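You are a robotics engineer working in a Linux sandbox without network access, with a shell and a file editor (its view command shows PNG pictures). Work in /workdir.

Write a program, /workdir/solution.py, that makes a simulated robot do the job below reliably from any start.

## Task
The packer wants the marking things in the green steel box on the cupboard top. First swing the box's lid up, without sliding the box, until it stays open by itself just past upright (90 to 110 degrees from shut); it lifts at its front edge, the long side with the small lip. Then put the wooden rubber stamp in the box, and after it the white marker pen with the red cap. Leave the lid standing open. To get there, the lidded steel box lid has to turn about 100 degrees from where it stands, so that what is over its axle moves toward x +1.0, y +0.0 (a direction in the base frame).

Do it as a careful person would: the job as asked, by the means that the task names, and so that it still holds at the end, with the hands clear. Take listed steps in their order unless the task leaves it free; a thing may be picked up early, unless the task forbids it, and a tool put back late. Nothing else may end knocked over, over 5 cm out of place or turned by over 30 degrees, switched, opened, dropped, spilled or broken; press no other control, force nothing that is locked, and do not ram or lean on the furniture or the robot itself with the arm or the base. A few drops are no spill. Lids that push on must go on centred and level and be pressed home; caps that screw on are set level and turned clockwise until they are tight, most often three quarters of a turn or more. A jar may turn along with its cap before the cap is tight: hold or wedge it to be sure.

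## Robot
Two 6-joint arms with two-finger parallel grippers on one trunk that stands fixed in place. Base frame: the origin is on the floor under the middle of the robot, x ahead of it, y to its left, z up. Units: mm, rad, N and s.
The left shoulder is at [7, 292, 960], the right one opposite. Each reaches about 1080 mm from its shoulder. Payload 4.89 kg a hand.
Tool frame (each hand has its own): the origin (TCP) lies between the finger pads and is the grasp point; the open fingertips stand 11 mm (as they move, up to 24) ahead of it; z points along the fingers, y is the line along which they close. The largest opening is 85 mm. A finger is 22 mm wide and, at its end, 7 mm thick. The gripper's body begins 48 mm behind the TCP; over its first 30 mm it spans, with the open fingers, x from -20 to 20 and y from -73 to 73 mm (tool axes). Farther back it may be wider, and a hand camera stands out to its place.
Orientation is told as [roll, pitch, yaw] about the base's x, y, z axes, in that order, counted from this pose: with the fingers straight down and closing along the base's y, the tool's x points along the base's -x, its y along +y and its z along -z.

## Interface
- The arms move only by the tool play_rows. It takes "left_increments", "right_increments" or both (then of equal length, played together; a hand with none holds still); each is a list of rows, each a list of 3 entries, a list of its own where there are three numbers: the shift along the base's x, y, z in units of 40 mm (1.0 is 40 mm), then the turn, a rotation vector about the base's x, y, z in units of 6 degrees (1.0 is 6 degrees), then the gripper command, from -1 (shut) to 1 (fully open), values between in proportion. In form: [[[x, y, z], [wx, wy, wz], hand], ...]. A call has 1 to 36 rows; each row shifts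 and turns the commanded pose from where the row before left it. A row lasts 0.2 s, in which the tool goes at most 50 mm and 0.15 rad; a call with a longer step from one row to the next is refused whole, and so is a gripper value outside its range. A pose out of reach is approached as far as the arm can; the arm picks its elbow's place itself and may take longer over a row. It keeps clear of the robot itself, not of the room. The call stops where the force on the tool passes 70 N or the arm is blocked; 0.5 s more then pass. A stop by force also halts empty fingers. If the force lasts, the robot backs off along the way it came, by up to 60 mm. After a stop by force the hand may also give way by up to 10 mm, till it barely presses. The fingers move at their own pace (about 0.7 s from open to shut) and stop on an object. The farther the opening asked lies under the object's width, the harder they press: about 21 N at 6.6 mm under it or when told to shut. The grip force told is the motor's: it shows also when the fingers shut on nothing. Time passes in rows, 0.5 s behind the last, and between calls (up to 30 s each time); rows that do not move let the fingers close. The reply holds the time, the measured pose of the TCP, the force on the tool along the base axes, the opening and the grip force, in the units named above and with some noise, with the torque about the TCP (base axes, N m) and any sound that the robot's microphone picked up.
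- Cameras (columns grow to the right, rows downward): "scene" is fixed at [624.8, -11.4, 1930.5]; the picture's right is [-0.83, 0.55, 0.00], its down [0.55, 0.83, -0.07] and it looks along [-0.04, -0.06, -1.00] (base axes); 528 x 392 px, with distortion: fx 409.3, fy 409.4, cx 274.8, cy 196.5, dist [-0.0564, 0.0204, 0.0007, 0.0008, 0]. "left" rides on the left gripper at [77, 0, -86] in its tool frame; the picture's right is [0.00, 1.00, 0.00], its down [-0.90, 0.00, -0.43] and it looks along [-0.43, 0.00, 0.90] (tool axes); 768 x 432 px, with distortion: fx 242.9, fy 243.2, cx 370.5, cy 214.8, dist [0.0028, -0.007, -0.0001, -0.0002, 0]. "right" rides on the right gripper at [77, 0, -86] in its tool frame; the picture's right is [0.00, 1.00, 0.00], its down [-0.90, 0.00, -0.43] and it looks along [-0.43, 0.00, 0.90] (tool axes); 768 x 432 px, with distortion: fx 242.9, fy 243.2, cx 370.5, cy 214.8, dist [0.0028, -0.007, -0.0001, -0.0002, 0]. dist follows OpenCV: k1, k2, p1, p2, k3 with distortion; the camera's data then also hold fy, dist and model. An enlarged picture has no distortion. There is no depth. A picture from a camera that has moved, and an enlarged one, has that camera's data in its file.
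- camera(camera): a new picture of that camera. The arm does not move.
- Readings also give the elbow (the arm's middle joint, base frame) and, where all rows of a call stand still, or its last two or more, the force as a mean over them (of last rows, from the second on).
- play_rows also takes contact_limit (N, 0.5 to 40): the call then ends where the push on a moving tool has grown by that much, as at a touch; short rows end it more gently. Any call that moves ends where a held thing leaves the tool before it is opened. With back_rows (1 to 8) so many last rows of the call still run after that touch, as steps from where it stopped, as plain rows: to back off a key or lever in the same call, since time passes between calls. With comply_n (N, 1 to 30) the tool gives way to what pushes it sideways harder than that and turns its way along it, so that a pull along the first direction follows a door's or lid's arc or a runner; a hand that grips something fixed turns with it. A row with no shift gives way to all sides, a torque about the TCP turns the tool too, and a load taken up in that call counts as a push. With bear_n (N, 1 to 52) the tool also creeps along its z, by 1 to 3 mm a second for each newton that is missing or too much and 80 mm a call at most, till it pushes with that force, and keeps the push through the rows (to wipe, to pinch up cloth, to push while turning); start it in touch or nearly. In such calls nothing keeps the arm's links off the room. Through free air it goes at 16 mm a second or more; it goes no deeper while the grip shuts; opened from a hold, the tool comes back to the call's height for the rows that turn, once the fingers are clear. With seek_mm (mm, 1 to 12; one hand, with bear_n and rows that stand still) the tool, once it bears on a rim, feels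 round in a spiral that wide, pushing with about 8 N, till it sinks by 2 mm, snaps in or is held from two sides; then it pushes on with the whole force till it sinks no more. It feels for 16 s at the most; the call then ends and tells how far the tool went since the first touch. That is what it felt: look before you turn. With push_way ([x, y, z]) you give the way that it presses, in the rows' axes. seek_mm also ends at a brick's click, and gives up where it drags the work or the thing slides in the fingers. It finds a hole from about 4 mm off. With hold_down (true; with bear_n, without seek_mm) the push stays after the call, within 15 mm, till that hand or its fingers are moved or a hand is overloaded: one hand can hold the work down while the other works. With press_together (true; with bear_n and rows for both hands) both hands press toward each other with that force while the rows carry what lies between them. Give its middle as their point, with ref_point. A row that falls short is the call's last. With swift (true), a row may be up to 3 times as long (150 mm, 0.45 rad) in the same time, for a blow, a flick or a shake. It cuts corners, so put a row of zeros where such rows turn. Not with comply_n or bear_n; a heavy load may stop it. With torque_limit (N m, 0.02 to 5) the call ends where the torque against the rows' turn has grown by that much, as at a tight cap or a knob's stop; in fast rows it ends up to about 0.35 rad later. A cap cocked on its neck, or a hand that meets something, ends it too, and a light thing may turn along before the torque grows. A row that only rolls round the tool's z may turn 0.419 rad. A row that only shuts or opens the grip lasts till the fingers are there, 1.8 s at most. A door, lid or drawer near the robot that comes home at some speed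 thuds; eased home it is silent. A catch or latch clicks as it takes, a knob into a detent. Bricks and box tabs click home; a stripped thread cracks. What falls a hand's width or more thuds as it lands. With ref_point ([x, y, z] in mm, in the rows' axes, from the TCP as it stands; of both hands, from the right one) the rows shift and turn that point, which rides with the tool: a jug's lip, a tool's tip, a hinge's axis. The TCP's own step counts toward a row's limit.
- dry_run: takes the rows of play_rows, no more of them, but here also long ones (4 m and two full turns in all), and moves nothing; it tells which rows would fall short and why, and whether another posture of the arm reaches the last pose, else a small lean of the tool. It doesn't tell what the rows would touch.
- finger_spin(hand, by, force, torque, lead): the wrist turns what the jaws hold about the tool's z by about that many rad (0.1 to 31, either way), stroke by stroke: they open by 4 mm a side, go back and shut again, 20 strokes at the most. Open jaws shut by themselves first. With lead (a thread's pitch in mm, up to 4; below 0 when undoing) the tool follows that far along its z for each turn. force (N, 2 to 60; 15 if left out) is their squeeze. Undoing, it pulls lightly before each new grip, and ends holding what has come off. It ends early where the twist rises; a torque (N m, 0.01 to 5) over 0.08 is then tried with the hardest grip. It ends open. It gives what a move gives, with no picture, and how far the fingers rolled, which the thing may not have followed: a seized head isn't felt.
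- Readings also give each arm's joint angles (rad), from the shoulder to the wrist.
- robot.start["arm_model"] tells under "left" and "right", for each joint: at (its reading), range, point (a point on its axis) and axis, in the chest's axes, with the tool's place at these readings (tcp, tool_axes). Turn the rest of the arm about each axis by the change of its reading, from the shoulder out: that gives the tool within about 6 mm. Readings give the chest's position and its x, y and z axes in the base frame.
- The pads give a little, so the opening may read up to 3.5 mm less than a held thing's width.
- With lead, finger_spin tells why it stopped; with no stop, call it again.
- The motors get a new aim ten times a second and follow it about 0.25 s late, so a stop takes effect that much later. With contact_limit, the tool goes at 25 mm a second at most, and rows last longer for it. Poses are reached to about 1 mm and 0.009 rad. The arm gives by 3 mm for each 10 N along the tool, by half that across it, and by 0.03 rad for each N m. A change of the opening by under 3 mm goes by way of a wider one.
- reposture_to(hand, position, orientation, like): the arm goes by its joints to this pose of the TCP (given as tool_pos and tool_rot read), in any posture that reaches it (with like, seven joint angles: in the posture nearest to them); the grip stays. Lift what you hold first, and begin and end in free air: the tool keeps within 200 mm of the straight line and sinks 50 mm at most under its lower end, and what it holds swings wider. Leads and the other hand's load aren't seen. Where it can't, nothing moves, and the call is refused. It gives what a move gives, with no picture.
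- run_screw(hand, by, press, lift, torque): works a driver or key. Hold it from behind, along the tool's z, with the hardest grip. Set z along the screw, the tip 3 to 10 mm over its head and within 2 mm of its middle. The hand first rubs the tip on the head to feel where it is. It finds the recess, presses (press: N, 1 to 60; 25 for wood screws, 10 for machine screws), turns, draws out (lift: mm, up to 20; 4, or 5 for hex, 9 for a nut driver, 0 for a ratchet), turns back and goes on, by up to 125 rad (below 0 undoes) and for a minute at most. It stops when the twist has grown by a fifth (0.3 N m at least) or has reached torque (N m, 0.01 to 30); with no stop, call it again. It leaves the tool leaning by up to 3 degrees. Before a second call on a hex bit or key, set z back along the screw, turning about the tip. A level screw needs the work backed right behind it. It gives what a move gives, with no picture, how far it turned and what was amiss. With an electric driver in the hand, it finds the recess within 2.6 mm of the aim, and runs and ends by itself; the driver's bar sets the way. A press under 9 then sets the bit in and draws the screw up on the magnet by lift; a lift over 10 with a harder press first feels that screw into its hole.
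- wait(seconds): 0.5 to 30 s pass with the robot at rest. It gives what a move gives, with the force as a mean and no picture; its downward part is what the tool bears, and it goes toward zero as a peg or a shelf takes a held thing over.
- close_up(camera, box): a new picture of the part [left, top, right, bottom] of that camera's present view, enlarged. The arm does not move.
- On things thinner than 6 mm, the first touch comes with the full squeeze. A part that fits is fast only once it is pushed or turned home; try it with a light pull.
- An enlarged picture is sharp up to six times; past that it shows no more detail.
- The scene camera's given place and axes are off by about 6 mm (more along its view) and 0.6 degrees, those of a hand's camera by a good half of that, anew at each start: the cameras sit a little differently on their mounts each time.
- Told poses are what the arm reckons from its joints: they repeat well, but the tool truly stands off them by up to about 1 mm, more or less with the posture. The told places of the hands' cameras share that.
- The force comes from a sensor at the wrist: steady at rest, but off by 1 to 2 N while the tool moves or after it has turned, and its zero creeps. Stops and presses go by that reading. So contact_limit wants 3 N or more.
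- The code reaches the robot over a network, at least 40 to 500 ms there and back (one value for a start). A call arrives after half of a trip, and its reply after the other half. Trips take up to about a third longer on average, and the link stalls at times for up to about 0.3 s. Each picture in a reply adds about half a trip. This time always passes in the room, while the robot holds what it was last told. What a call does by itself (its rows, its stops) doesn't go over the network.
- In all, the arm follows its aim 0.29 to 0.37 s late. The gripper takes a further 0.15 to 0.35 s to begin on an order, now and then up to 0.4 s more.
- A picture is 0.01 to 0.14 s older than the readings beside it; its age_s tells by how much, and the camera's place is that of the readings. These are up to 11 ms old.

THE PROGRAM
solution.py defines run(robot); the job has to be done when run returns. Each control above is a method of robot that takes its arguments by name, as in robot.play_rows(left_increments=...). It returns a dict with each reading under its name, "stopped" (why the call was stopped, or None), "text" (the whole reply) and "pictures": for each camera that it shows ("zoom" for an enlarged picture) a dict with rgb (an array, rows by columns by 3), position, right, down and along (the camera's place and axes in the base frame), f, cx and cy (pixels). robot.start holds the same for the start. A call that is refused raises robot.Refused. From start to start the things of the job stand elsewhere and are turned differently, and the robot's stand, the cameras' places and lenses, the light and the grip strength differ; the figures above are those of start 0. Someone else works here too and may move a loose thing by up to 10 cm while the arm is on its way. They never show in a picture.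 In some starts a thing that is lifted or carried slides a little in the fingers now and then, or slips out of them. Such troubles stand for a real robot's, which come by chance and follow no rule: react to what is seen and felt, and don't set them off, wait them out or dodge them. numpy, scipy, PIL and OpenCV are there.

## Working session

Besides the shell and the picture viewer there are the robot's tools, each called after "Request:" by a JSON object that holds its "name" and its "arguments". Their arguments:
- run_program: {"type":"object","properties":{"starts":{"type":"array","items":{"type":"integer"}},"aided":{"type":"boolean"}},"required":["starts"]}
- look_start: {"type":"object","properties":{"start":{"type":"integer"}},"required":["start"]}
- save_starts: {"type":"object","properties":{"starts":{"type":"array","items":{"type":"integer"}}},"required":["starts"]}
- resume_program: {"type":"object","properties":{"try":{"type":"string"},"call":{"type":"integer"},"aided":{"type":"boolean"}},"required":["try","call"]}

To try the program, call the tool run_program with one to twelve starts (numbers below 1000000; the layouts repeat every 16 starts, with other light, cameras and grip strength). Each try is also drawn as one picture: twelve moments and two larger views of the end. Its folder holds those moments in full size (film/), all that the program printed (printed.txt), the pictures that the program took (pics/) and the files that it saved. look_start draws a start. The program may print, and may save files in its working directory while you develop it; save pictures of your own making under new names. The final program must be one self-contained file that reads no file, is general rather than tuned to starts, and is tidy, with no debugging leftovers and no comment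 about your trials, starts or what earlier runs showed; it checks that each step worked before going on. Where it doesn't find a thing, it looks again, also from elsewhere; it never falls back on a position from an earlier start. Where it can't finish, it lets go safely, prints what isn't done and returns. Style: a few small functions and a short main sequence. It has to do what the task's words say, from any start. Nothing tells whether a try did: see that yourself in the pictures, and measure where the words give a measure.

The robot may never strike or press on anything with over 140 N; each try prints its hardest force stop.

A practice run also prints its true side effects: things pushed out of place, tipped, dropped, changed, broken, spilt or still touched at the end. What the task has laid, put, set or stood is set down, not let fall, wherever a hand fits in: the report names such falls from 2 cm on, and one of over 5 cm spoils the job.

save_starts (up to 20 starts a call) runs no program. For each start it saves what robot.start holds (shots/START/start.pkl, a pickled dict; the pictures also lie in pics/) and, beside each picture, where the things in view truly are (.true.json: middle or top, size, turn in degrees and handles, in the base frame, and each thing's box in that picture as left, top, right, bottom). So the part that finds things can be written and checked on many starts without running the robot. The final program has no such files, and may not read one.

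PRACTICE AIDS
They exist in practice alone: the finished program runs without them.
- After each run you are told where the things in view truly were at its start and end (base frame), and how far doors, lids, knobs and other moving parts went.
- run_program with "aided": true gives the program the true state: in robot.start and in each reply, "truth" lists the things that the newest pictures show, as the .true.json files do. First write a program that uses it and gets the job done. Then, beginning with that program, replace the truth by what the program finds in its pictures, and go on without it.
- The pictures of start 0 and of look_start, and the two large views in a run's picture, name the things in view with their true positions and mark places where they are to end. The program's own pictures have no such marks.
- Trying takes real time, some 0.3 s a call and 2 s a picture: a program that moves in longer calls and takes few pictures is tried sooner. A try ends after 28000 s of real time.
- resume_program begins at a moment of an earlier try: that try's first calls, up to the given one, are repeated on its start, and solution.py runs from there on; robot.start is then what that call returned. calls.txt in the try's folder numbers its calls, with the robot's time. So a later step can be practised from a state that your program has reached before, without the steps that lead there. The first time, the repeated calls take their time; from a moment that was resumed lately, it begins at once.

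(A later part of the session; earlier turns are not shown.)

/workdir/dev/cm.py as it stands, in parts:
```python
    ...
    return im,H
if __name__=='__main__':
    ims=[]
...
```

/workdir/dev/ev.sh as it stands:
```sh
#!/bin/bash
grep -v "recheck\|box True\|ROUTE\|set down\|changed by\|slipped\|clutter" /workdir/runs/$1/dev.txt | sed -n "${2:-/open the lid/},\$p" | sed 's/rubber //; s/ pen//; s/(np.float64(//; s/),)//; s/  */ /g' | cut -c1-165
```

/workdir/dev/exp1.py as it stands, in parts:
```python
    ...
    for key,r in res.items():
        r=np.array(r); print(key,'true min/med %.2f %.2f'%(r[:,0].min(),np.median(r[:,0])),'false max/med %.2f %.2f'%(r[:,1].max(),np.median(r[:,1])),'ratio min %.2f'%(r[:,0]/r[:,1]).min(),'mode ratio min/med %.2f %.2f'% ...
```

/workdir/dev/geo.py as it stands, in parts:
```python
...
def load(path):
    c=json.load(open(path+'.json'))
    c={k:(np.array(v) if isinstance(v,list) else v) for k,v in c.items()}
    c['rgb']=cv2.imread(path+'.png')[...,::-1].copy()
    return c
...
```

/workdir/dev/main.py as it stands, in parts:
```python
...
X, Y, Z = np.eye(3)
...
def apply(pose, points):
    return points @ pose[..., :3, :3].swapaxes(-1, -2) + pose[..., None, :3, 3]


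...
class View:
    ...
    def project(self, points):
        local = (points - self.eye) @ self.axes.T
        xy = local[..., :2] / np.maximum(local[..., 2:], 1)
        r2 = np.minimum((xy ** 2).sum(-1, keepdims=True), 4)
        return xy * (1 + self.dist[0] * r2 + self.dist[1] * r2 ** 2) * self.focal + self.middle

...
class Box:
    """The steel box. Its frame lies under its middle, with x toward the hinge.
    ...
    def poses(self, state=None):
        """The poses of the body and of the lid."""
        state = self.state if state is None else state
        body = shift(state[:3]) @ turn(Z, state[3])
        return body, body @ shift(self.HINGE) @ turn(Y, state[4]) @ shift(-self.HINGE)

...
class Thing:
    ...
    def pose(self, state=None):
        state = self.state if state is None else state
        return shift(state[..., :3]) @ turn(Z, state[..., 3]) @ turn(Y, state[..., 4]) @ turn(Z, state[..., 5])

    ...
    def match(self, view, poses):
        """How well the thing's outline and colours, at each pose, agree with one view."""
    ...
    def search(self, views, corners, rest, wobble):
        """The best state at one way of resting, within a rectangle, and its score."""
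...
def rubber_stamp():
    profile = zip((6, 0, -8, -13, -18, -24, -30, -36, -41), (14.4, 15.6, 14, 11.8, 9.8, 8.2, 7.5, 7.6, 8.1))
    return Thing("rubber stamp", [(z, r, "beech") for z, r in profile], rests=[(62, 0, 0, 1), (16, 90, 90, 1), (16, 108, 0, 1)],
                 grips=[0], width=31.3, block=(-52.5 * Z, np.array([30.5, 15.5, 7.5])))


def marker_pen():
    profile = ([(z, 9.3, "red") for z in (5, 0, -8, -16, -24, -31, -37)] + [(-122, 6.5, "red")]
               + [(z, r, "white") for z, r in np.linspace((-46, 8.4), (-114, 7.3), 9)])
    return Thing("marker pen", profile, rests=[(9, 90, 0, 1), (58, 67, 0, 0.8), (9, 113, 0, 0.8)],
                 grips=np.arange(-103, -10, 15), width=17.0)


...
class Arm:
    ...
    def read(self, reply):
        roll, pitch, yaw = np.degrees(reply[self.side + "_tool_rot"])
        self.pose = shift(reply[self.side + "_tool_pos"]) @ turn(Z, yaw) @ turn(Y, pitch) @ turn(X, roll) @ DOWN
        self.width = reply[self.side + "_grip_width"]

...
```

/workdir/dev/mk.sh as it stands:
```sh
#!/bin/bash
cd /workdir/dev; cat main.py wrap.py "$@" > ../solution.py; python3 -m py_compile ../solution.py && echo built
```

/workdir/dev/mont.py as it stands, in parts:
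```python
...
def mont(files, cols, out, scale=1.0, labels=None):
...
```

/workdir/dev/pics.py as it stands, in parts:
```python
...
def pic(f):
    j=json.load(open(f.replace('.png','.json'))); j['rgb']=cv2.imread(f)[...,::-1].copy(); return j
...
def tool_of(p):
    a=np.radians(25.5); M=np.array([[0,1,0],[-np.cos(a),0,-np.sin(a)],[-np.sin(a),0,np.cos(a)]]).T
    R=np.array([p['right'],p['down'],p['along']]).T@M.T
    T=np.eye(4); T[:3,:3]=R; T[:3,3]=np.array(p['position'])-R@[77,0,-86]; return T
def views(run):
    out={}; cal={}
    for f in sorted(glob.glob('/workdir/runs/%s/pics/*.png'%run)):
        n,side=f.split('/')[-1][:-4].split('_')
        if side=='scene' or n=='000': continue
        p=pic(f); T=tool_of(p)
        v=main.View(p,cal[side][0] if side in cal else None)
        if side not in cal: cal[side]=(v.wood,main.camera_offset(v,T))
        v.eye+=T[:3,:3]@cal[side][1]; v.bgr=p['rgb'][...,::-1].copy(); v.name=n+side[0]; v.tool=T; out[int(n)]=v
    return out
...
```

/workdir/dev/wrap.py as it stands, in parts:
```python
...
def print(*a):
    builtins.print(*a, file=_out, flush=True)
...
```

```bash
cd /workdir/dev; sed -n '/open the lid/,$p' ../runs/022_start62/dev.txt | cut -c1-200 | head -50; ./ev.sh 022_start57 | head -20;  ./ev.sh 022_start67 | tail -22
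```

```text
Done: open the lid
#40 find rubber stamp [0.37, 0.18, 0.19] [ 828.6 -379.   913.3  -46.3    0.     0. ] err [-2.4 -2.   2.3] true [ 831. -377.  911.] tilt 0 yaw -51.0 
#40 GRASP right [ 828.6 -379.   921.7] hd -0 lean 0 open (np.float64(65.3),) 0.6s
#43 recheck rubber stamp [0.4] [ 828.6 -379.   913.3  -46.3    0.     0. ] err [-2.4 -2.   2.3] true [ 831. -377.  911.] tilt 0 yaw -51.0 [ 0.  -0.6  0.  -3.5  0.   0. ]
#45 recheck rubber stamp [0.39] [ 828.7 -379.6  913.3  -49.8    0.     0. ] err [-2.3 -2.6  2.3] true [ 831. -377.  911.] tilt 0 yaw -51.0 [1.9 1.6 0.  2.3 0.  0. ]
#46 picked True width 31.2 [ 827.8 -379.   921.2] hd 0 lean 0
#46 PLACE [766.7 -61.4 924.2] hd 0 lean 0 1.0s
#46 ROUTE 23 top z 143 0.1s
#48 INJECT rubber stamp [ 790.4 -185.5  966.2]
The rubber stamp slipped from the fingers; looking for it.
#49 set down [ 790.4 -185.5  966.2] hd 0 lean 0
#55 find rubber stamp [0.18, 0.38, 0.2] [ 829.8 -146.7  867.3   27.    90.    90. ] err [ 0.8 -3.7  1.3] true [ 829. -143.  866.] tilt 89 yaw -61.0 
#55 GRASP right [ 830.8 -148.8  885.9] hd 27 lean 16 open (np.float64(65.3),) 0.1s
#59 recheck rubber stamp [0.54] [ 829.8 -146.7  867.3   27.    90.    90. ] err [ 0.8 -3.7  1.3] true [ 829. -143.  866.] tilt 89 yaw -61.0 [-0.9  2.7  0.   2.7  0.   0. ]
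   #60 STOP right stopped in row 15 (right hand): the force on the tool changed by as much as [ 833.2 -154.   910.4] F [1.1, 0.5, 0.7] w 65.4
#60 picked False width 65.4 [ 833.2 -154.   910.4] hd 27 lean 16
#66 find rubber stamp [0.2, 0.32, 0.19] [ 830.  -147.6  867.3   26.8   90.    90. ] err [ 1.  -4.6  1.3] true [ 829. -143.  866.] tilt 89 yaw -61.0 
#66 GRASP right [ 826.5 -146.8  887.7] hd 21 lean 25 open (np.float64(65.3),) 0.1s
#69 recheck rubber stamp [0.39] [ 830.  -147.6  867.3   26.8   90.    90. ] err [ 1.  -4.6  1.3] true [ 829. -143.  866.] tilt 89 yaw -61.0 [-1.   2.9  0.   2.7  0.   0. ]
   #70 STOP right stopped in row 20 (right hand): the force on the tool changed by as much as [ 821.2 -142.4  895.7] F [0.6, 1.3, -1.1] w 65.4
#70 picked False width 65.4 [ 821.2 -142.4  895.7] hd 21 lean 26
#76 find rubber stamp [0.21, 0.34, 0.23] [ 829.4 -146.9  867.3   27.1   90.    90. ] err [ 0.4 -3.9  1.3] true [ 829. -143.  866.] tilt 89 yaw -61.0 
#76 GRASP right [ 828.  -150.3  887.7] hd -147 lean 25 open (np.float64(65.3),) 0.1s
#79 recheck rubber stamp [0.5] [ 829.4 -146.9  867.3   27.1   90.    90. ] err [ 0.4 -3.9  1.3] true [ 829. -143.  866.] tilt 89 yaw -61.0 [-0.3  3.1  0.   2.3  0.   0. ]
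   #80 STOP right stopped in row 15 (right hand): the force on the tool changed by as much as [ 824.2 -159.4  912.7] F [1.2, -0.6, 1.4] w 65.4
#80 picked False width 65.4 [ 824.2 -159.4  912.7] hd -147 lean 25
#86 find rubber stamp [0.21, 0.34, 0.2] [ 829.5 -146.5  867.3   27.7   90.    90. ] err [ 0.5 -3.5  1.3] true [ 829. -143.  866.] tilt 89 yaw -61.0 
#86 GRASP right [ 823.8 -146.9  885.2] hd 17 lean 43 open (np.float64(65.3),) 0.1s
#89 recheck rubber stamp [0.25] [ 829.5 -146.5  867.3   27.7   90.    90. ] err [ 0.5 -3.5  1.3] true [ 829. -143.  866.] tilt 89 yaw -61.0 [0. 0. 0. 0. 0. 0.]
   #90 STOP right stopped in row 19 (right hand): the force on the tool changed by as much as [ 814.5 -146.7  894.9] F [1.4, 1.3, -0.4] w 65.4
#90 picked False width 65.4 [ 814.5 -146.7  894.9] hd 17 lean 42
#96 find rubber stamp [0.25, 0.35, 0.22] [ 829.4 -146.4  867.3   27.9   90.    90. ] err [ 0.4 -3.4  1.3] true [ 829. -143.  866.] tilt 89 yaw -61.0 
#96 GRASP right [ 829.2 -149.1  887.3] hd 31 lean 19 open (np.float64(65.3),) 0.1s
#99 recheck rubber stamp [0.51] [ 829.4 -146.4  867.3   27.9   90.    90. ] err [ 0.4 -3.4  1.3] true [ 829. -143.  866.] tilt 89 yaw -61.0 [-0.1  2.2  0.   1.2  0.   0. ]
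   #100 STOP right stopped in row 15 (right hand): the force on the tool changed by as much as [ 829.6 -156.1  912.5] F [-0.1, 0.4, 0.6] w 65.4
#100 picked False width 65.4 [ 829.6 -156.1  912.5] hd 31 lean 19
#106 find rubber stamp [0.21, 0.34, 0.2] [ 829.4 -147.   867.3   27.5   90.    90. ] err [ 0.4 -4.   1.3] true [ 829. -143.  866.] tilt 89 yaw -61.0 
#106 GRASP right [ 827.1 -145.6  887.3] hd 25 lean 19 open (np.float64(65.3),) 0.1s
#109 recheck rubber stamp [0.35] [ 829.4 -147.   867.3   27.5   90.    90. ] err [ 0.4 -4.   1.3] true [ 829. -143.  866.] tilt 89 yaw -61.0 [2.1 2.3 0.  0.2 0.  0. ]
   #110 STOP right stopped in row 20 (right hand): the force on the tool changed by as much as [ 826.  -141.2  898.6] F [0.1, 1.1, -0.7] w 65.4
#110 picked False width 65.4 [ 826.  -141.2  898.6] hd 25 lean 19
#116 find rubber stamp [0.21, 0.34, 0.21] [ 829.9 -147.3  867.3   26.8   90.    90. ] err [ 0.9 -4.3  1.3] true [ 829. -143.  866.] tilt 89 yaw -61.0 
#116 GRASP right [ 828.5 -150.6  887.7] hd -148 lean 25 open (np.float64(65.3),) 0.1s
#119 recheck rubber stamp [0.5] [ 829.9 -147.3  867.3   26.8   90.    90. ] err [ 0.9 -4.3  1.3] true [ 829. -143.  866.] tilt 89 yaw -61.0 [-0.8  3.3  0.   3.3  0.   0. ]
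   #120 STOP right stopped in row 16 (right hand): the force on the tool changed by as much as [ 823.2 -160.   912.7] F [0.8, -0.3, 1.0] w 65.4
#120 picked False width 65.4 [ 823.2 -160.   912.7] hd -148 lean 26
#126 find rubber stamp [0.21, 0.33, 0.21] [ 829.6 -147.2  867.3   26.9   90.    90. ] err [ 0.6 -4.2  1.3] true [ 829. -143.  866.] tilt 89 yaw -61.0 
#126 GRASP right [ 823.  -147.9  882.5] hd 14 lean 52 open (np.float64(65.3),) 0.1s
#129 recheck rubber stamp [0.25] [ 829.6 -147.2  867.3   26.9   90.    90. ] err [ 0.6 -4.2  1.3] true [ 829. -143.  866.] tilt 89 yaw -61.0 [0. 0. 0. 0. 0. 0.]
   #130 STOP right stopped in row 4 (right hand): the force on the tool changed by as much as  [ 765.9 -153.9  927.4] F [0.3, 1.0, -0.6] w 65.4
Done: open the lid
#42 find stamp [0.43, 0.2, 0.23] [ 837.4 -177.2 911.8 -20.7 0. 0. ] err [0.4 0.8 0.8] true [ 837. -178. 911.] tilt 0 yaw 159.0 
#42 GRASP right [ 837.4 -177.2 920.3] hd -0 lean 0 open 53.3 0.5s
#48 picked True width 31.3 [ 835.5 -177.8 919.3] hd -0 lean 0
#48 PLACE [815.8 -73.2 922.3] hd -0 lean 0 1.3s
#50 INJECT stamp [818.4 -90.4 982. ]
#57 find stamp [0.18, 0.57, 0.51] [805.5 11.1 865.8 121.1 90. 90. ] err [ 3.5 3.1 -4.2] true [802. 8. 870.] tilt 89 yaw -147.0 
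Done: put the stamp in the box
#62 find marker [0.61, 0.29, 0.57] [738.2 236.5 858.8 178.8 90. 0. ] err [-3.3 -4.7 -0.2] true [800. 240. 859.] tilt 0 yaw 180.0 
#62 GRASP left [796.2 235.3 875.3] hd -1 lean 0 open 51.0 0.2s
#70 picked False width 51.1 [800.4 239.7 875.4] hd -1 lean 0
#76 find marker [0.59, 0.28, 0.46] [765. 152.7 858.8 180.5 90. 0. ] err [-3.5 -1.8 0.8] true [827. 155. 858.] tilt 153 yaw -179.0 
#76 GRASP left [850.3 157.9 881.8] hd -2 lean 19 open 29.0 0.2s
#82 picked True width 16.9 [851.5 160.7 881.2] hd -2 lean 19
#82 PLACE [789.9 68.4 885.5] hd 58 lean 19 1.5s
#84 INJECT marker [789.6 68.4 914.8]
#92 find marker [0.65, 0.36, 0.62] [ 743.5 6.6 858.8 -124.7 90. 0. ] err [-1.1 3.6 -4.2] true [778. 51. 863.] tilt 144 yaw -127.0 
Done: put the marker in the box
#97 find stamp [0.16, 0.62, 0.47] [801.6 7.2 865.8 121.3 90. 90. ] err [-0.4 -0.8 -4.2] true [802. 8. 870.] tilt 89 yaw -147.0 
Done: check the result
#78 PLACE [821.5 -30. 926. ] hd -0 lean 0 1.0s
#87 find stamp [0.54, 0.25, 0.28] [823.5 -28.7 914.1 -11. 0. 0. ] err [ 0.5 1.3 -0.9] true [823. -30. 915.] tilt 0 yaw -11.0 
Done: put the stamp in the box
#92 find marker [0.56, 0.29, 0.53] [790.5 287.5 861.1 179. 90. 0. ] err [-1. -3.5 2.1] true [850. 290. 859.] tilt 0 yaw 180.0 
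#92 GRASP left [848.5 286.5 877.6] hd -1 lean 0 open 51.0 0.1s
#99 picked True width 16.8 [849.1 291.1 877.1] hd -1 lean 0
#99 PLACE [853. 103.9 881.4] hd 44 lean 0 1.1s
#101 INJECT marker [850.9 206.6 948.3]
#108 find marker [0.59, 0.31, 0.56] [ 792.9 222.5 861.1 -181.6 90. 0. ] err [-1.6 -3.1 2.1] true [853. 224. 859.] tilt 0 yaw 180.0 
#108 GRASP left [843.1 225.7 885.4] hd -10 lean 34 open 39.0 0.2s
#113 picked False width 39.4 [839.9 229.5 884.2] hd -9 lean 34
#119 find marker [0.58, 0.26, 0.49] [ 857.4 202. 861.1 -180.2 90. 0. ] err [-2.1 -4.3 2.1] true [918. 206. 859.] tilt 0 yaw -179.0 
#119 GRASP left [940. 206.2 884.6] hd -6 lean 25 open 29.0 0.2s
#125 picked True width 15.6 [939.2 209.3 885.5] hd -6 lean 25
#125 PLACE [867.7 111.5 889.8] hd 39 lean 25 1.0s
#127 INJECT marker [852.4 144.2 948.2]
#134 find marker [0.59, 0.3, 0.54] [ 803. 72.4 861.1 -154. 90. 0. ] err [ 1.6 -1. -2.9] true [854. 99. 864.] tilt 126 yaw -155.0 
Done: put the marker in the box
#139 find stamp [0.56, 0.27, 0.3] [823. -28.8 914.1 168.8 0. 0. ] err [-0. 1.2 -0.9] true [823. -30. 915.] tilt 0 yaw -11.0 
Done: check the result
END {'stamp': ([823.0, -30.0, 893.0], 0), 'marker': ([854.0, 99.0, 864.0], 126)}
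calls 145 clock 326.6
```

View /workdir/runs/022_start62/film.png

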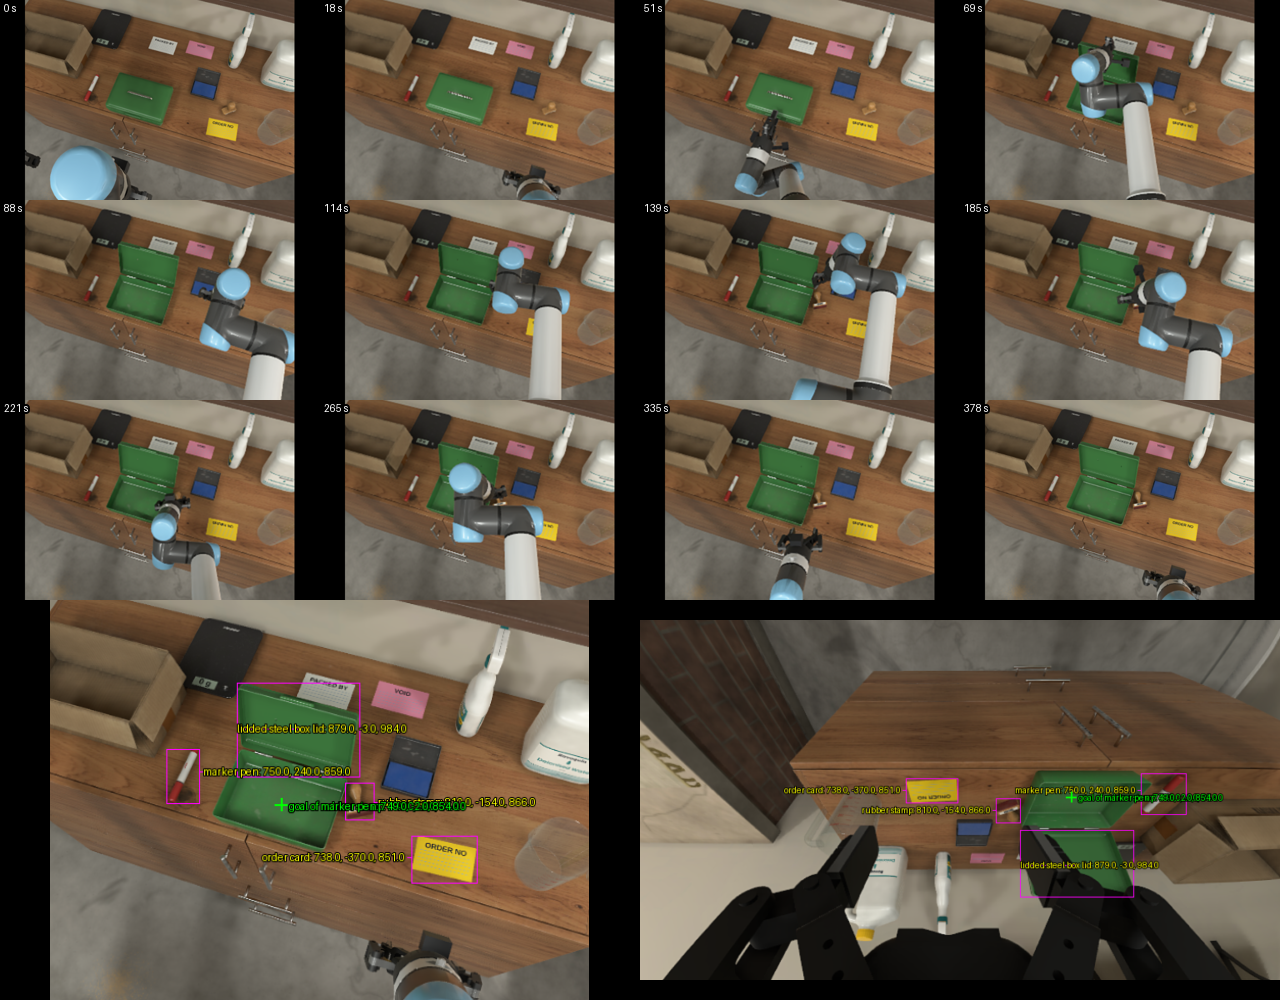

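```bash
cd /workdir/runs; ls | sed 's/_start.*//' | uniq -c | tr '\n' ' '; echo; for d in 0*; do f=$(ls $d/dev.txt $d/printed.txt 2>/dev/null); if ! grep -q INJECT $f 2>/dev/null; then grep -H -i "left the tool\|slip" $f $d/calls.txt 2>/dev/null | cut -c1-220 | head -3; fi; done; tail -5 019_start40/calls.txt
```

```text
      1 002       1 003       1 004       1 005       1 006       1 007       1 010       1 011       8 012       8 013       2 014       8 015      12 016      12 017       1 018      12 019       2 020       1 021      12 022 
019_start40/dev.txt:   #66 STOP left stopped in row 10 (left hand): the held thing left the tool; the commanded  [797.5 188.  907. ] F [-0.3, -0.9, -1.1] w 0.0
019_start40/dev.txt:The marker pen slipped from the fingers; looking for it.
019_start51/dev.txt:   #88 STOP left stopped in row 9 (left hand): the held thing left the tool; the commanded p [823.7 319.4 907.3] F [0.0, -1.0, 0.8] w 0.0
019_start51/dev.txt:The marker pen slipped from the fingers; looking for it.
93 197.2 s play_rows
94 197.4 s camera
95 199.2 s play_rows
96 199.4 s camera
97 203.0 s play_rows
```

```bash
cd /workdir/dev; ./mk.sh; ./ev.sh 019_start40 '/put the stamp/' | head -14; ./ev.sh 019_start51 '/put the stamp/' | head -22; ./ev.sh 022_start61 | head -5; grep -n "held thing" -B4 -A4 ../runs/022_start61/dev.txt | cut -c1-200
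```

```text
built
Done: put the stamp in the box
#60 find marker [0.56, 0.27, 0.41] [737.8 186.6 860.3 178.8 90. 0. ] err [-3.7 -4.7 1.3] true [800. 190. 859.] tilt 0 yaw 180.0 
#60 GRASP left [795.8 185.4 876.8] hd -1 lean 0 open 51.0 0.1s
#65 picked True width 16.8 [797.5 188.1 877. ] hd -1 lean 0
#65 PLACE [800.8 -0.4 881.3] hd 44 lean 0 1.3s
 #66 STOP left stopped in row 10 (left hand): the held thing left the tool; the commanded [797.5 188. 907. ] F [-0.3, -0.9, -1.1] w 0.0
#73 find marker [0.55, 0.27, 0.4] [ 742.6 182.4 860.3 -168.2 90. 0. ] err [-3.2 -4.6 2.3] true [803. 199. 858.] tilt 36 yaw -169.0 
#73 GRASP left [799.3 194.3 876.8] hd 12 lean 0 open 51.0 0.1s
#78 picked True width 16.8 [799.5 199.3 877.4] hd 12 lean 0
#78 PLACE [796.3 2.6 881.7] hd 42 lean 0 1.1s
#88 find marker [0.64, 0.34, 0.51] [ 756.2 -34. 860.3 -136.8 90. 0. ] err [ 0.8 1.1 -1.7] true [798. 5. 862.] tilt 36 yaw -138.0 
Done: put the marker in the box
#92 find stamp [0.57, 0.31, 0.39] [ 820.8 -118.8 913.3 -18.9 0. 0. ] err [ 1.8 1.2 -1.7] true [ 819. -120. 915.] tilt 0 yaw -20.0 
Done: check the result
Done: put the stamp in the box
#61 find marker [0.56, 0.29, 0.5] [789.6 289.5 858.9 179.9 90. 0. ] err [-1.9 -0.6 -0.1] true [850. 290. 859.] tilt 0 yaw 180.0 
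#61 GRASP left [847.6 289.4 875.4] hd -0 lean 0 open 51.0 0.1s
#67 picked False width 50.8 [847.1 291.4 876.1] hd -0 lean 0
#73 find marker [0.58, 0.24, 0.5] [879.6 322.3 858.9 177.9 90. 0. ] err [-1.9 0.1 -0.1] true [940. 320. 859.] tilt 0 yaw 178.0 
#73 GRASP left [917. 320.9 877.7] hd -2 lean 20 open 51.0 0.1s
#76 picked False width 51.2 [889.2 322.6 953. ] hd -2 lean 20
#82 find marker [0.59, 0.3, 0.53] [880.6 322.6 858.9 177.2 90. 0. ] err [-1. -0.2 -0.1] true [940. 320. 859.] tilt 0 yaw 178.0 
#82 GRASP left [895.9 321.9 875.3] hd -3 lean 50 open 51.0 0.2s
#87 picked True width 20.4 [894.7 319.1 876.2] hd -3 lean 50
#87 PLACE [858.4 91.8 880.5] hd -78 lean 50 1.2s
 #88 STOP left stopped in row 9 (left hand): the held thing left the tool; the commanded p [823.7 319.4 907.3] F [0.0, -1.0, 0.8] w 0.0
#95 find marker [0.58, 0.26, 0.46] [866.7 322.3 858.9 177.2 90. 0. ] err [-2.9 -0.6 -0.1] true [928. 320. 859.] tilt 18 yaw 178.0 
#95 GRASP left [882. 321.6 875.3] hd -3 lean 50 open 51.0 0.2s
#100 picked True width 19.2 [878.7 321. 875.6] hd -3 lean 50
#100 PLACE [858.7 91.6 879.9] hd -78 lean 50 1.0s
#110 find marker [0.58, 0.4, 0.58] [861.1 102.9 858.9 96.5 90. 0. ] err [-2.3 0.8 -4.1] true [870. 44. 863.] tilt 18 yaw 102.0 
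Done: put the marker in the box
#115 find stamp [0.59, 0.29, 0.29] [821.4 -26.9 911.9 187.8 0. 0. ] err [ 0.4 1.1 -3.1] true [821. -28. 915.] tilt 0 yaw -172.0 
Done: check the result
END {'stamp': ([821.0, -28.0, 893.0], 0), 'marker': ([870.0, 44.0, 863.0], 18)}
calls 121 clock 301.3
Done: open the lid
#94 find stamp [0.32, 0.16, 0.23] [ 790.5 -210.9 913. 181.7 0. 0. ] err [-0.5 0.1 2. ] true [ 791. -211. 911.] tilt 0 yaw 1.0 
#94 GRASP right [ 790.5 -210.9 921.4] hd -0 lean 0 open 65.3 0.6s
#100 picked True width 31.3 [ 789.4 -210.9 922.1] hd -0 lean 0
#100 PLACE [767.6 -71.5 925.1] hd -0 lean 0 1.2s
9-#26 recheck rubber stamp [0.19] [ 942.  -142.2  914.9   -3.4    0.     0. ] err [-3.  -0.2  3.9] true [ 945. -142.  911.] tilt 0 yaw -5.0 [0. 0. 0. 0. 0. 0.]
10-#27 picked True width 30.8 [ 939.5 -143.1  922.3] hd -0 lean 20
11-#27 PLACE [ 786.1 -212.2  921.3] hd -0 lean 20 0.4s
12-#27 ROUTE 11 top z 99 0.1s
13:   #28 STOP right stopped in row 8 (right hand): the held thing left the tool; the commanded  [ 883.6 -168.7  951.5] F [1.2, 1.3, 0.5] w 0.0
14-#29 INJECT rubber stamp [ 884.2 -168.2  952.7]
15-The rubber stamp slipped from the fingers; looking for it.
16-#30 set down [ 884.2 -168.2  952.7] hd 0 lean 20
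17-#36 find rubber stamp [0.27, 0.14, 0.15] [ 930.8 -141.5  914.9    3.5    0.     0. ] err [-2.2 -1.5  3.9] true [ 933. -140.  911.] tilt 0 yaw 2.0 
```

```bash
cd /workdir/dev; ls ../runs/*/dev.txt | sed 's/_start.*//' | uniq -c; head -22 ../runs/022_start61/calls.txt | tr '\n' ';'; ls ../runs/022_start61/pics/*.png | head -16 | xargs -n1 basename | tr '\n' ' '; head -8 ../runs/022_start61/dev.txt | cut -c1-170; head -5 ../runs/016_start16/dev.txt | cut -c1-170; head -3 ../runs/013_start*/printed.txt | cut -c1-150 | head
```

```text
     12 ../runs/016
     12 ../runs/017
      1 ../runs/018
     12 ../runs/019
      2 ../runs/020
      1 ../runs/021
     12 ../runs/022
1 2.2 s play_rows;2 4.4 s play_rows;3 4.5 s camera;4 7.1 s play_rows;5 7.2 s camera;6 9.6 s play_rows;7 9.8 s camera;8 11.8 s play_rows;9 11.9 s camera;10 14.7 s play_rows;11 17.1 s play_rows;12 17.3 s camera;13 19.7 s play_rows;14 19.8 s camera;15 21.8 s play_rows;16 22.0 s camera;17 31.9 s play_rows;18 32.0 s camera;19 33.8 s play_rows;20 33.9 s camera;21 36.8 s play_rows;22 44.8 s play_rows;000_left.png 000_right.png 000_scene.png 003_scene.png 005_left.png 008_left.png 010_left.png 014_right.png 016_right.png 019_right.png 022_right.png 024_right.png 029_right.png 032_right.png 042_right.png 044_right.png #16 box True [749.   -1.3 852.9  -0.1   0. ] ('err', array([-1. , -1.3,  2.9]), 'lid', -0.0)
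clutter 92387 spots 40
#16 find rubber stamp [0.37, 0.18, 0.23] [ 940.6 -143.8  914.9   -0.8    0.     0. ] err [-4.4 -1.8  3.9] true [ 945. -142.  911.] tilt 0 yaw -5.0 
#16 find marker pen [0.64, 0.3, 0.56] [689.1 237.4 861.9 176.4  90.    0. ] err [-2.5 -6.2  2.9] true [750. 240. 859.] tilt 0 yaw 180.0 
Done: find the box
#20 find rubber stamp [0.26, 0.14, 0.16] [ 942.2 -144.7  914.9  -10.2    0.     0. ] err [-2.8 -2.7  3.9] true [ 945. -142.  911.] tilt 0 yaw -5.0 
#20 GRASP right [ 939.3 -144.7  922.8] hd -0 lean 20 open (np.float64(65.3),) 0.3s
#24 recheck rubber stamp [0.31] [ 942.2 -144.7  914.9  -10.2    0.     0. ] err [-2.8 -2.7  3.9] true [ 945. -142.  911.] tilt 0 yaw -5.0 [-0.1  2.4  0.   6.8  0.   0. ]
==> ../runs/013_start25/printed.txt <==

==> ../runs/013_start26/printed.txt <==

==> ../runs/013_start27/printed.txt <==

==> ../runs/013_start28/printed.txt <==

==> ../runs/013_start29/printed.txt <==
head: cannot open '../runs/016_start16/dev.txt' for reading: No such file or directory
```

```bash
cd /workdir/dev; export OMP_NUM_THREADS=1 OPENBLAS_NUM_THREADS=1; cat > ds.py <<'EOF'
"""Dataset of finder calls from the logs: (run, call, picture numbers, box state, name, truth)."""
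import re, glob, pickle, numpy as np
def nums(s): return np.array([float(x) for x in re.findall(r'-?\d+\.?\d*(?:e[-+]?\d+)?', s)])
D=[]
for f in sorted(glob.glob('/workdir/runs/0*/dev.txt')):
    d=f[:-8]; run=d.split('/')[-1]
    cams=[int(l.split()[0]) for l in open(d+'/calls.txt') if l.split()[-1]=='camera']
    P=[p.split('/')[-1][:-4] for p in sorted(glob.glob(d+'/pics/*.png')) if not p.split('/')[-1].startswith('000')]
    if len(P)!=len(cams): print('mismatch',run,len(P),len(cams)); continue
    box=None; last=0; prev=0
    for l in open(f):
        m=re.match(r'#(\d+) (\w+)',l)
        if not m: continue
        n=int(m[1])
        if n!=last: prev,last=last,n
        if m[2]=='box' and 'True' in l: box=nums(l.split('[')[1].split(']')[0])
        if m[2]=='find':
            name='stamp' if 'stamp' in l else 'marker'
            pp=[int(p[:3]) for c,p in zip(cams,P) if prev<c<=n and 'scene' not in p]
            sc=nums(l.split('[')[1].split(']')[0])
            t=re.search(r'true \[(.*?)\] tilt (\S+) yaw (\S+)',l)
            D.append(dict(run=run,n=n,pics=pp,box=box,name=name,scores=sc,true=t and (nums(t[1]),float(t[2]),float(t[3]))))
for i,e in enumerate(D):
    if e['true'] is None:
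        e['missed']=True
        for g in D[i+1:]:
            if g['run']==e['run'] and g['name']==e['name'] and g['true'] is not None: e['true']=g['true']; break
pickle.dump(D,open('ds.pkl','wb'))
import collections
print(collections.Counter((e['name'],len(e['pics']),'upright' if e['true'] and e['true'][1]<5 else 'other') for e in D))
for k in (2,6):
  for up in (1,0):
    s=sorted(round(e['scores'].max(),2) for e in D if e['name']=='stamp' and len(e['pics'])==k and e['true'] and (e['true'][1]<5)==up and not e['run'].startswith('021'))
    print(k,up,len(s),[float(x) for x in s[:14]],np.median(s) if s else None)
EOF
python3 ds.py
```

```text
Counter({('stamp', 2, 'upright'): 119, ('marker', 2, 'upright'): 76, ('stamp', 6, 'upright'): 43, ('marker', 6, 'upright'): 39, ('stamp', 2, 'other'): 31, ('marker', 2, 'other'): 29, ('stamp', 6, 'other'): 15, ('stamp', 7, 'upright'): 1, ('marker', 7, 'upright'): 1})
2 1 118 [0.2, 0.21, 0.23, 0.26, 0.27, 0.31, 0.32, 0.32, 0.34, 0.34, 0.34, 0.34, 0.35, 0.35] 0.52
2 0 27 [0.32, 0.32, 0.33, 0.34, 0.34, 0.34, 0.34, 0.35, 0.35, 0.38, 0.38, 0.39, 0.43, 0.47] 0.47
6 1 41 [0.3, 0.31, 0.32, 0.32, 0.33, 0.33, 0.34, 0.34, 0.36, 0.36, 0.37, 0.37, 0.39, 0.39] 0.41
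6 0 0 [] None
```

```bash
cd /workdir/dev; export OMP_NUM_THREADS=1 OPENBLAS_NUM_THREADS=1; cat > tf.py <<'EOF'
"""True and best false score of the stamp finder on logged views. usage: tf.py module tag"""
import sys, pickle, importlib, numpy as np, itertools
from multiprocessing import Pool
M=importlib.import_module(sys.argv[1]); sys.modules['main']=M
import pics
NAME=sys.argv[3] if len(sys.argv)>3 else 'stamp'
D=[e for e in pickle.load(open('ds.pkl','rb')) if e['name']==NAME and e['true'] is not None and len(e['pics']) in (2,6)]
def job(run):
    V=pics.views(run); out=[]; seen=set()
    for e in D:
        if e['run']!=run: continue
        key=(tuple(e['true'][0]),len(e['pics']),e['box'][4]>45, e['n']//1 if len(e['pics'])==6 and e['n']<130 else 0)
        if key in seen: continue
        seen.add(key)
        views=[V[p] for p in e['pics']]; box=M.Box(np.zeros(3)); box.state=e['box']; k=e['true'][0]
        th=M.rubber_stamp() if NAME=='stamp' else M.marker_pen(); th.box=box
        if hasattr(M,'prepare'): M.prepare(views,box)
        match=th.match; res=[]
        for false in (0,1):
            def m(view,poses):
                c=poses[:,:3,3]-(0 if NAME=='stamp' else 58.5)*poses[:,:3,2]
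                d=np.linalg.norm(c[:,:2]-k[:2],axis=1)
                return match(view,poses)*((d>85) if false else (d<20))
            th.match=m
            corners=(box.state[:2]+M.AREA if len(views)==6 else k[:2]+[[-250],[250]]) if false else k[:2]+np.array([[-60],[60]])*(1 if NAME=='stamp' else 1.5)
            f=[(o,*th.search(views,corners,(box.state[2]+h,t,s),(1,1,.5,4,t>0,0))) for h,t,s,o in th.rests]
            res.append(max(f,key=lambda r:r[0]*r[1])[1:])
        out.append(dict(e,t=res[0],f=res[1]))
    return out
if __name__=='__main__':
    with Pool(2) as p: R=sum(p.map(job,sorted({e['run'] for e in D}),1),[])
    pickle.dump(R,open('tf_%s.pkl'%sys.argv[2],'wb'))
    for k in (2,6):
        r=[e for e in R if len(e['pics'])==k]
        print(k,len(r),'true',' '.join('%.2f'%x for x in sorted(e['t'][0] for e in r)[:16]),'med %.2f'%np.median([e['t'][0] for e in r]))
        print('    false',' '.join('%.2f'%x for x in sorted(-e['f'][0] for e in r)[:16]).replace('-',''),'med %.2f'%np.median([e['f'][0] for e in r]))
EOF
time python3 tf.py main base
```

```text
2 103 true 0.00 0.11 0.20 0.21 0.23 0.23 0.26 0.27 0.31 0.31 0.32 0.34 0.34 0.34 0.34 0.34 med 0.41
    false 0.29 0.28 0.28 0.26 0.25 0.25 0.24 0.24 0.24 0.24 0.24 0.24 0.24 0.24 0.24 0.24 med 0.19
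6 48 true 0.00 0.10 0.11 0.14 0.15 0.30 0.31 0.32 0.32 0.32 0.33 0.33 0.34 0.34 0.34 0.35 med 0.39
    false 0.31 0.30 0.29 0.29 0.28 0.28 0.27 0.26 0.25 0.25 0.24 0.24 0.24 0.23 0.23 0.23 med 0.22
real	6m24.251s
user	12m12.346s
sys	0m9.080s
```

```bash
cd /workdir/dev; export OMP_NUM_THREADS=1 OPENBLAS_NUM_THREADS=1; cat > crops.py <<'EOF'
import sys,pickle,numpy as np,cv2,main as M,pics,mont
R=pickle.load(open('tf_%s.pkl'%sys.argv[1],'rb')); th=M.rubber_stamp()
R=[e for e in R if e['t'][0]>0]
T=sorted([e for e in R if not(e['run'].startswith('021') and e['n']>40)],key=lambda e:e['t'][0]); F=sorted(R,key=lambda e:-e['f'][0])
ims=[];lab=[];C={}
def add(e,key):
    V=C.setdefault(e['run'],None) or pics.views(e['run']); C[e['run']]=V
    sc,st=e[key]; P=th.pose(st)
    vs=sorted([V[p] for p in e['pics']],key=lambda v:-th.match(v,P[None])[0])[:2]
    print(key,e['run'],e['n'],len(e['pics']),'%.2f'%sc,(st[:3]-e['box'][:3]).round(),st[3:].round())
    for v in vs:
        c=v.project(M.apply(P,-28*M.Z[None])[0]); S=2.2
        A=np.float32([[S,0,80-S*c[0]],[0,S,80-S*c[1]]]); im=cv2.warpAffine(v.bgr,A,(160,160),flags=cv2.INTER_CUBIC)
        for p in v.project(M.apply(P,th.balls[[0,7]+list(range(9,29)),:3])): cv2.circle(im,tuple(np.int32(A@np.r_[p,1])),1,(255,255,0),-1)
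        ims.append(im); lab.append('%s%.2f'%(key,th.match(v,P[None])[0]))
for e in T[:12]: add(e,'t')
for e in F[:12]: add(e,'f')
mont.mont(ims,8,'m0.png',1,lab)
EOF
python3 crops.py base
```

```text
bash:  5860 Killed                     python3 crops.py base
```

View /workdir/dev/m0.png

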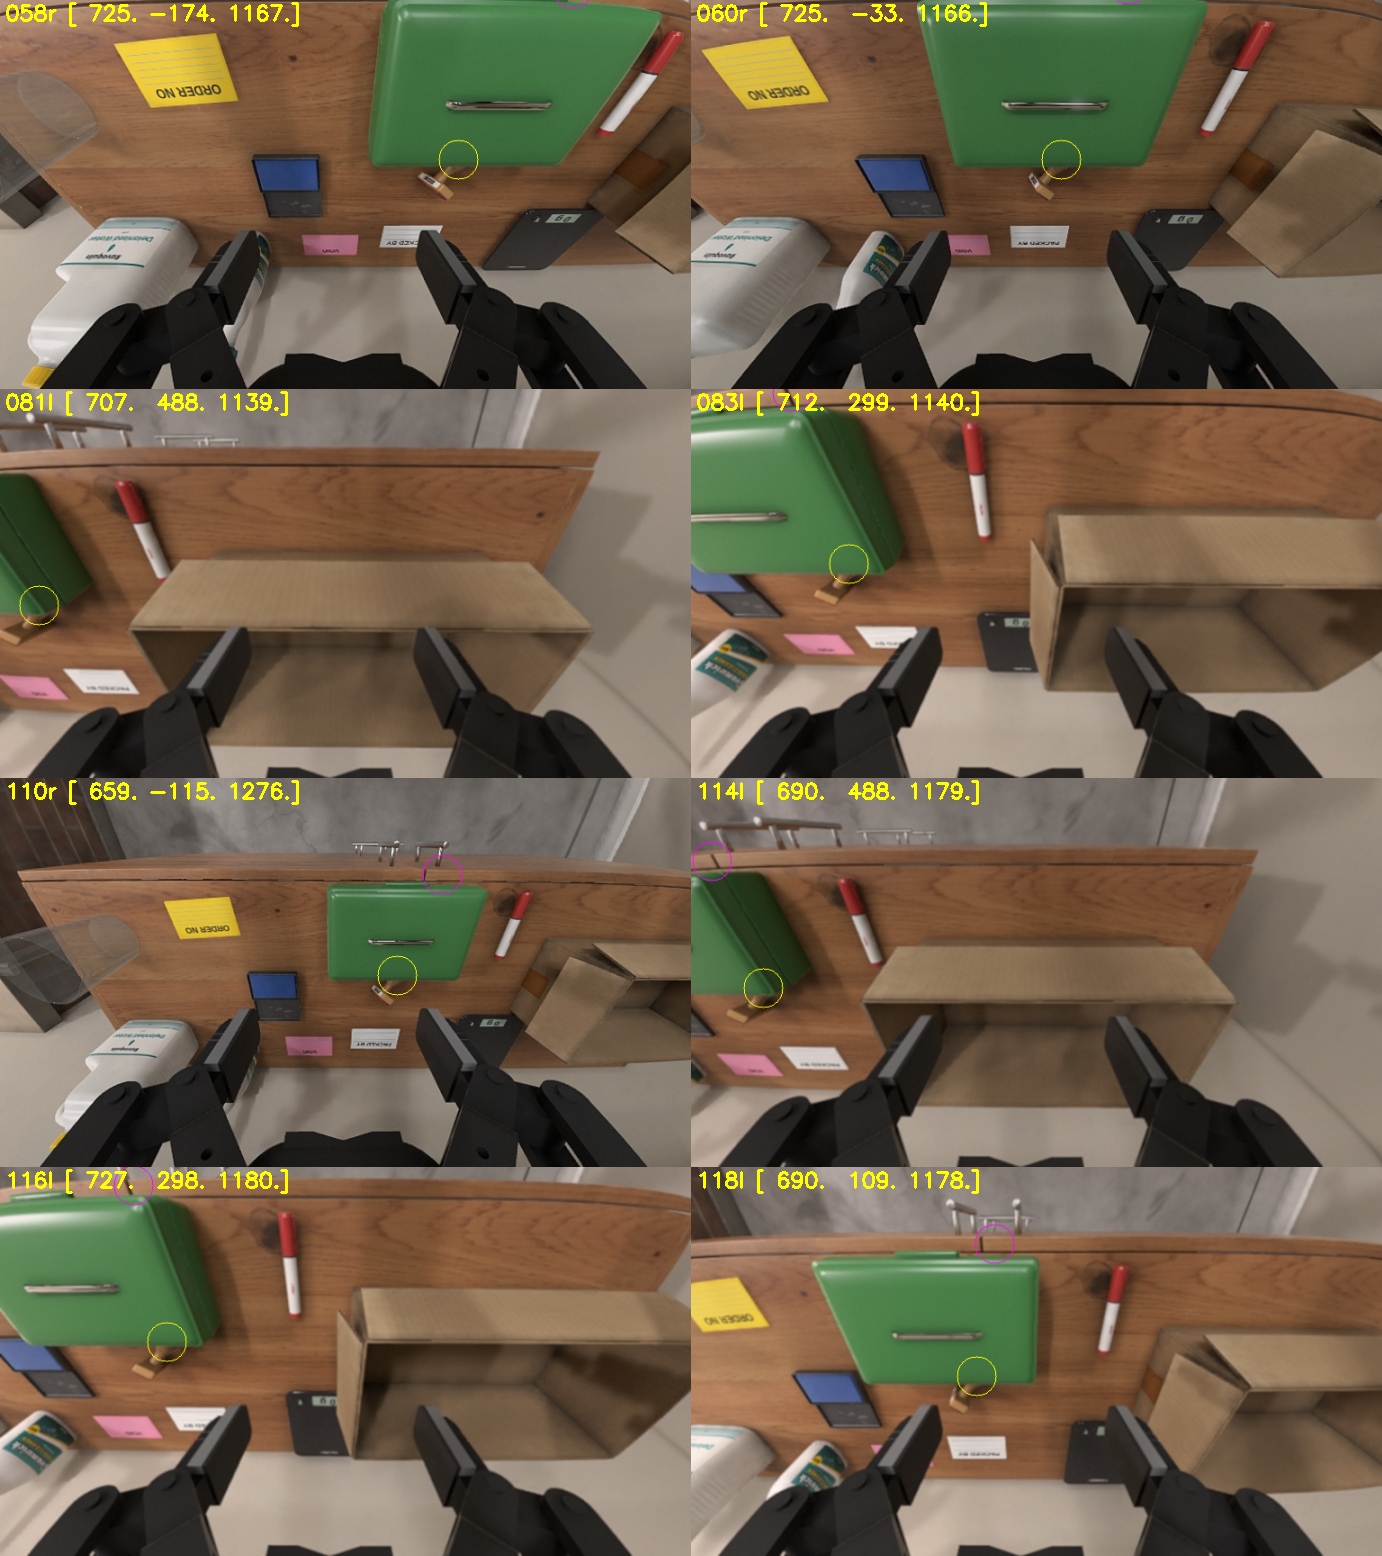

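```bash
cd /workdir/dev; export OMP_NUM_THREADS=1 OPENBLAS_NUM_THREADS=1; free -m | head -2; python3 - <<'EOF'
s=open('pics.py').read()
s=s.replace("def views(run):","def views(run,only=None):").replace("        p=pic(f); T=tool_of(p)\n","        if only is not None and side in cal and int(n) not in only: continue\n        p=pic(f); T=tool_of(p)\n")
open('pics.py','w').write(s)
s=open('crops.py').read()
s=s.replace("V=C.setdefault(e['run'],None) or pics.views(e['run']); C[e['run']]=V","V=pics.views(e['run'],e['pics'])")
open('crops.py','w').write(s)
EOF
python3 crops.py base && cp m0.png m1.png
```

```text
               total        used        free      shared  buff/cache   available
Mem:            3984         260        3811          13          73        3724
t 018_start22 20 2 0.20 [137. -46.  62.] [-118.    0.    0.]
t 016_start22 20 2 0.21 [136. -47.  62.] [62.  0.  0.]
t 021_start54 20 2 0.23 [136. -47.  62.] [-116.    0.    0.]
t 020_start54 20 2 0.23 [136. -48.  62.] [-117.    0.    0.]
t 022_start61 20 2 0.26 [ 194. -143.   62.] [170.   0.   0.]
t 022_start61 36 2 0.27 [ 182. -140.   62.] [3. 0. 0.]
t 020_start54 34 6 0.30 [135. -48.  62.] [-116.    0.    0.]
t 018_start22 16 6 0.31 [132. -44.  62.] [-110.    0.    0.]
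t 019_start45 20 2 0.31 [ 194. -143.   62.] [174.   0.   0.]
t 022_start61 52 2 0.31 [ 154. -151.   62.] [-1.  0.  0.]
t 016_start39 16 6 0.32 [  98. -431.   62.] [-3.  0.  0.]
t 016_start22 16 6 0.32 [134. -45.  62.] [-108.    0.    0.]
f 016_start22 16 6 0.31 [-95.  73.  16.] [-89. 108.   0.]
f 016_start33 16 6 0.30 [-97.  80.  16.] [-93. 108.   0.]
f 022_start65 88 2 0.29 [-96.  61.  16.] [-91.  96.   0.]
f 022_start56 16 6 0.29 [-98.  72.  16.] [-88. 108.   0.]
f 022_start60 16 6 0.29 [-95.  82.  16.] [-91. 108.   0.]
f 018_start22 16 6 0.28 [-96. 125.  16.] [ 91. 108.   0.]
f 019_start46 54 2 0.28 [-89.  92.  16.] [ 82. 108.   0.]
f 022_start63 86 2 0.28 [-97.  66.  16.] [-89. 108.   0.]
f 021_start54 105 6 0.28 [-95.  73.  16.] [-93. 108.   0.]
f 019_start48 16 6 0.27 [-97. 121.  16.] [ 90. 108.   0.]
f 016_start33 40 2 0.26 [-98.  55.  16.] [-98. 108.   0.]
f 020_start54 34 6 0.26 [-96.  70.  16.] [-83. 108.   0.]
```

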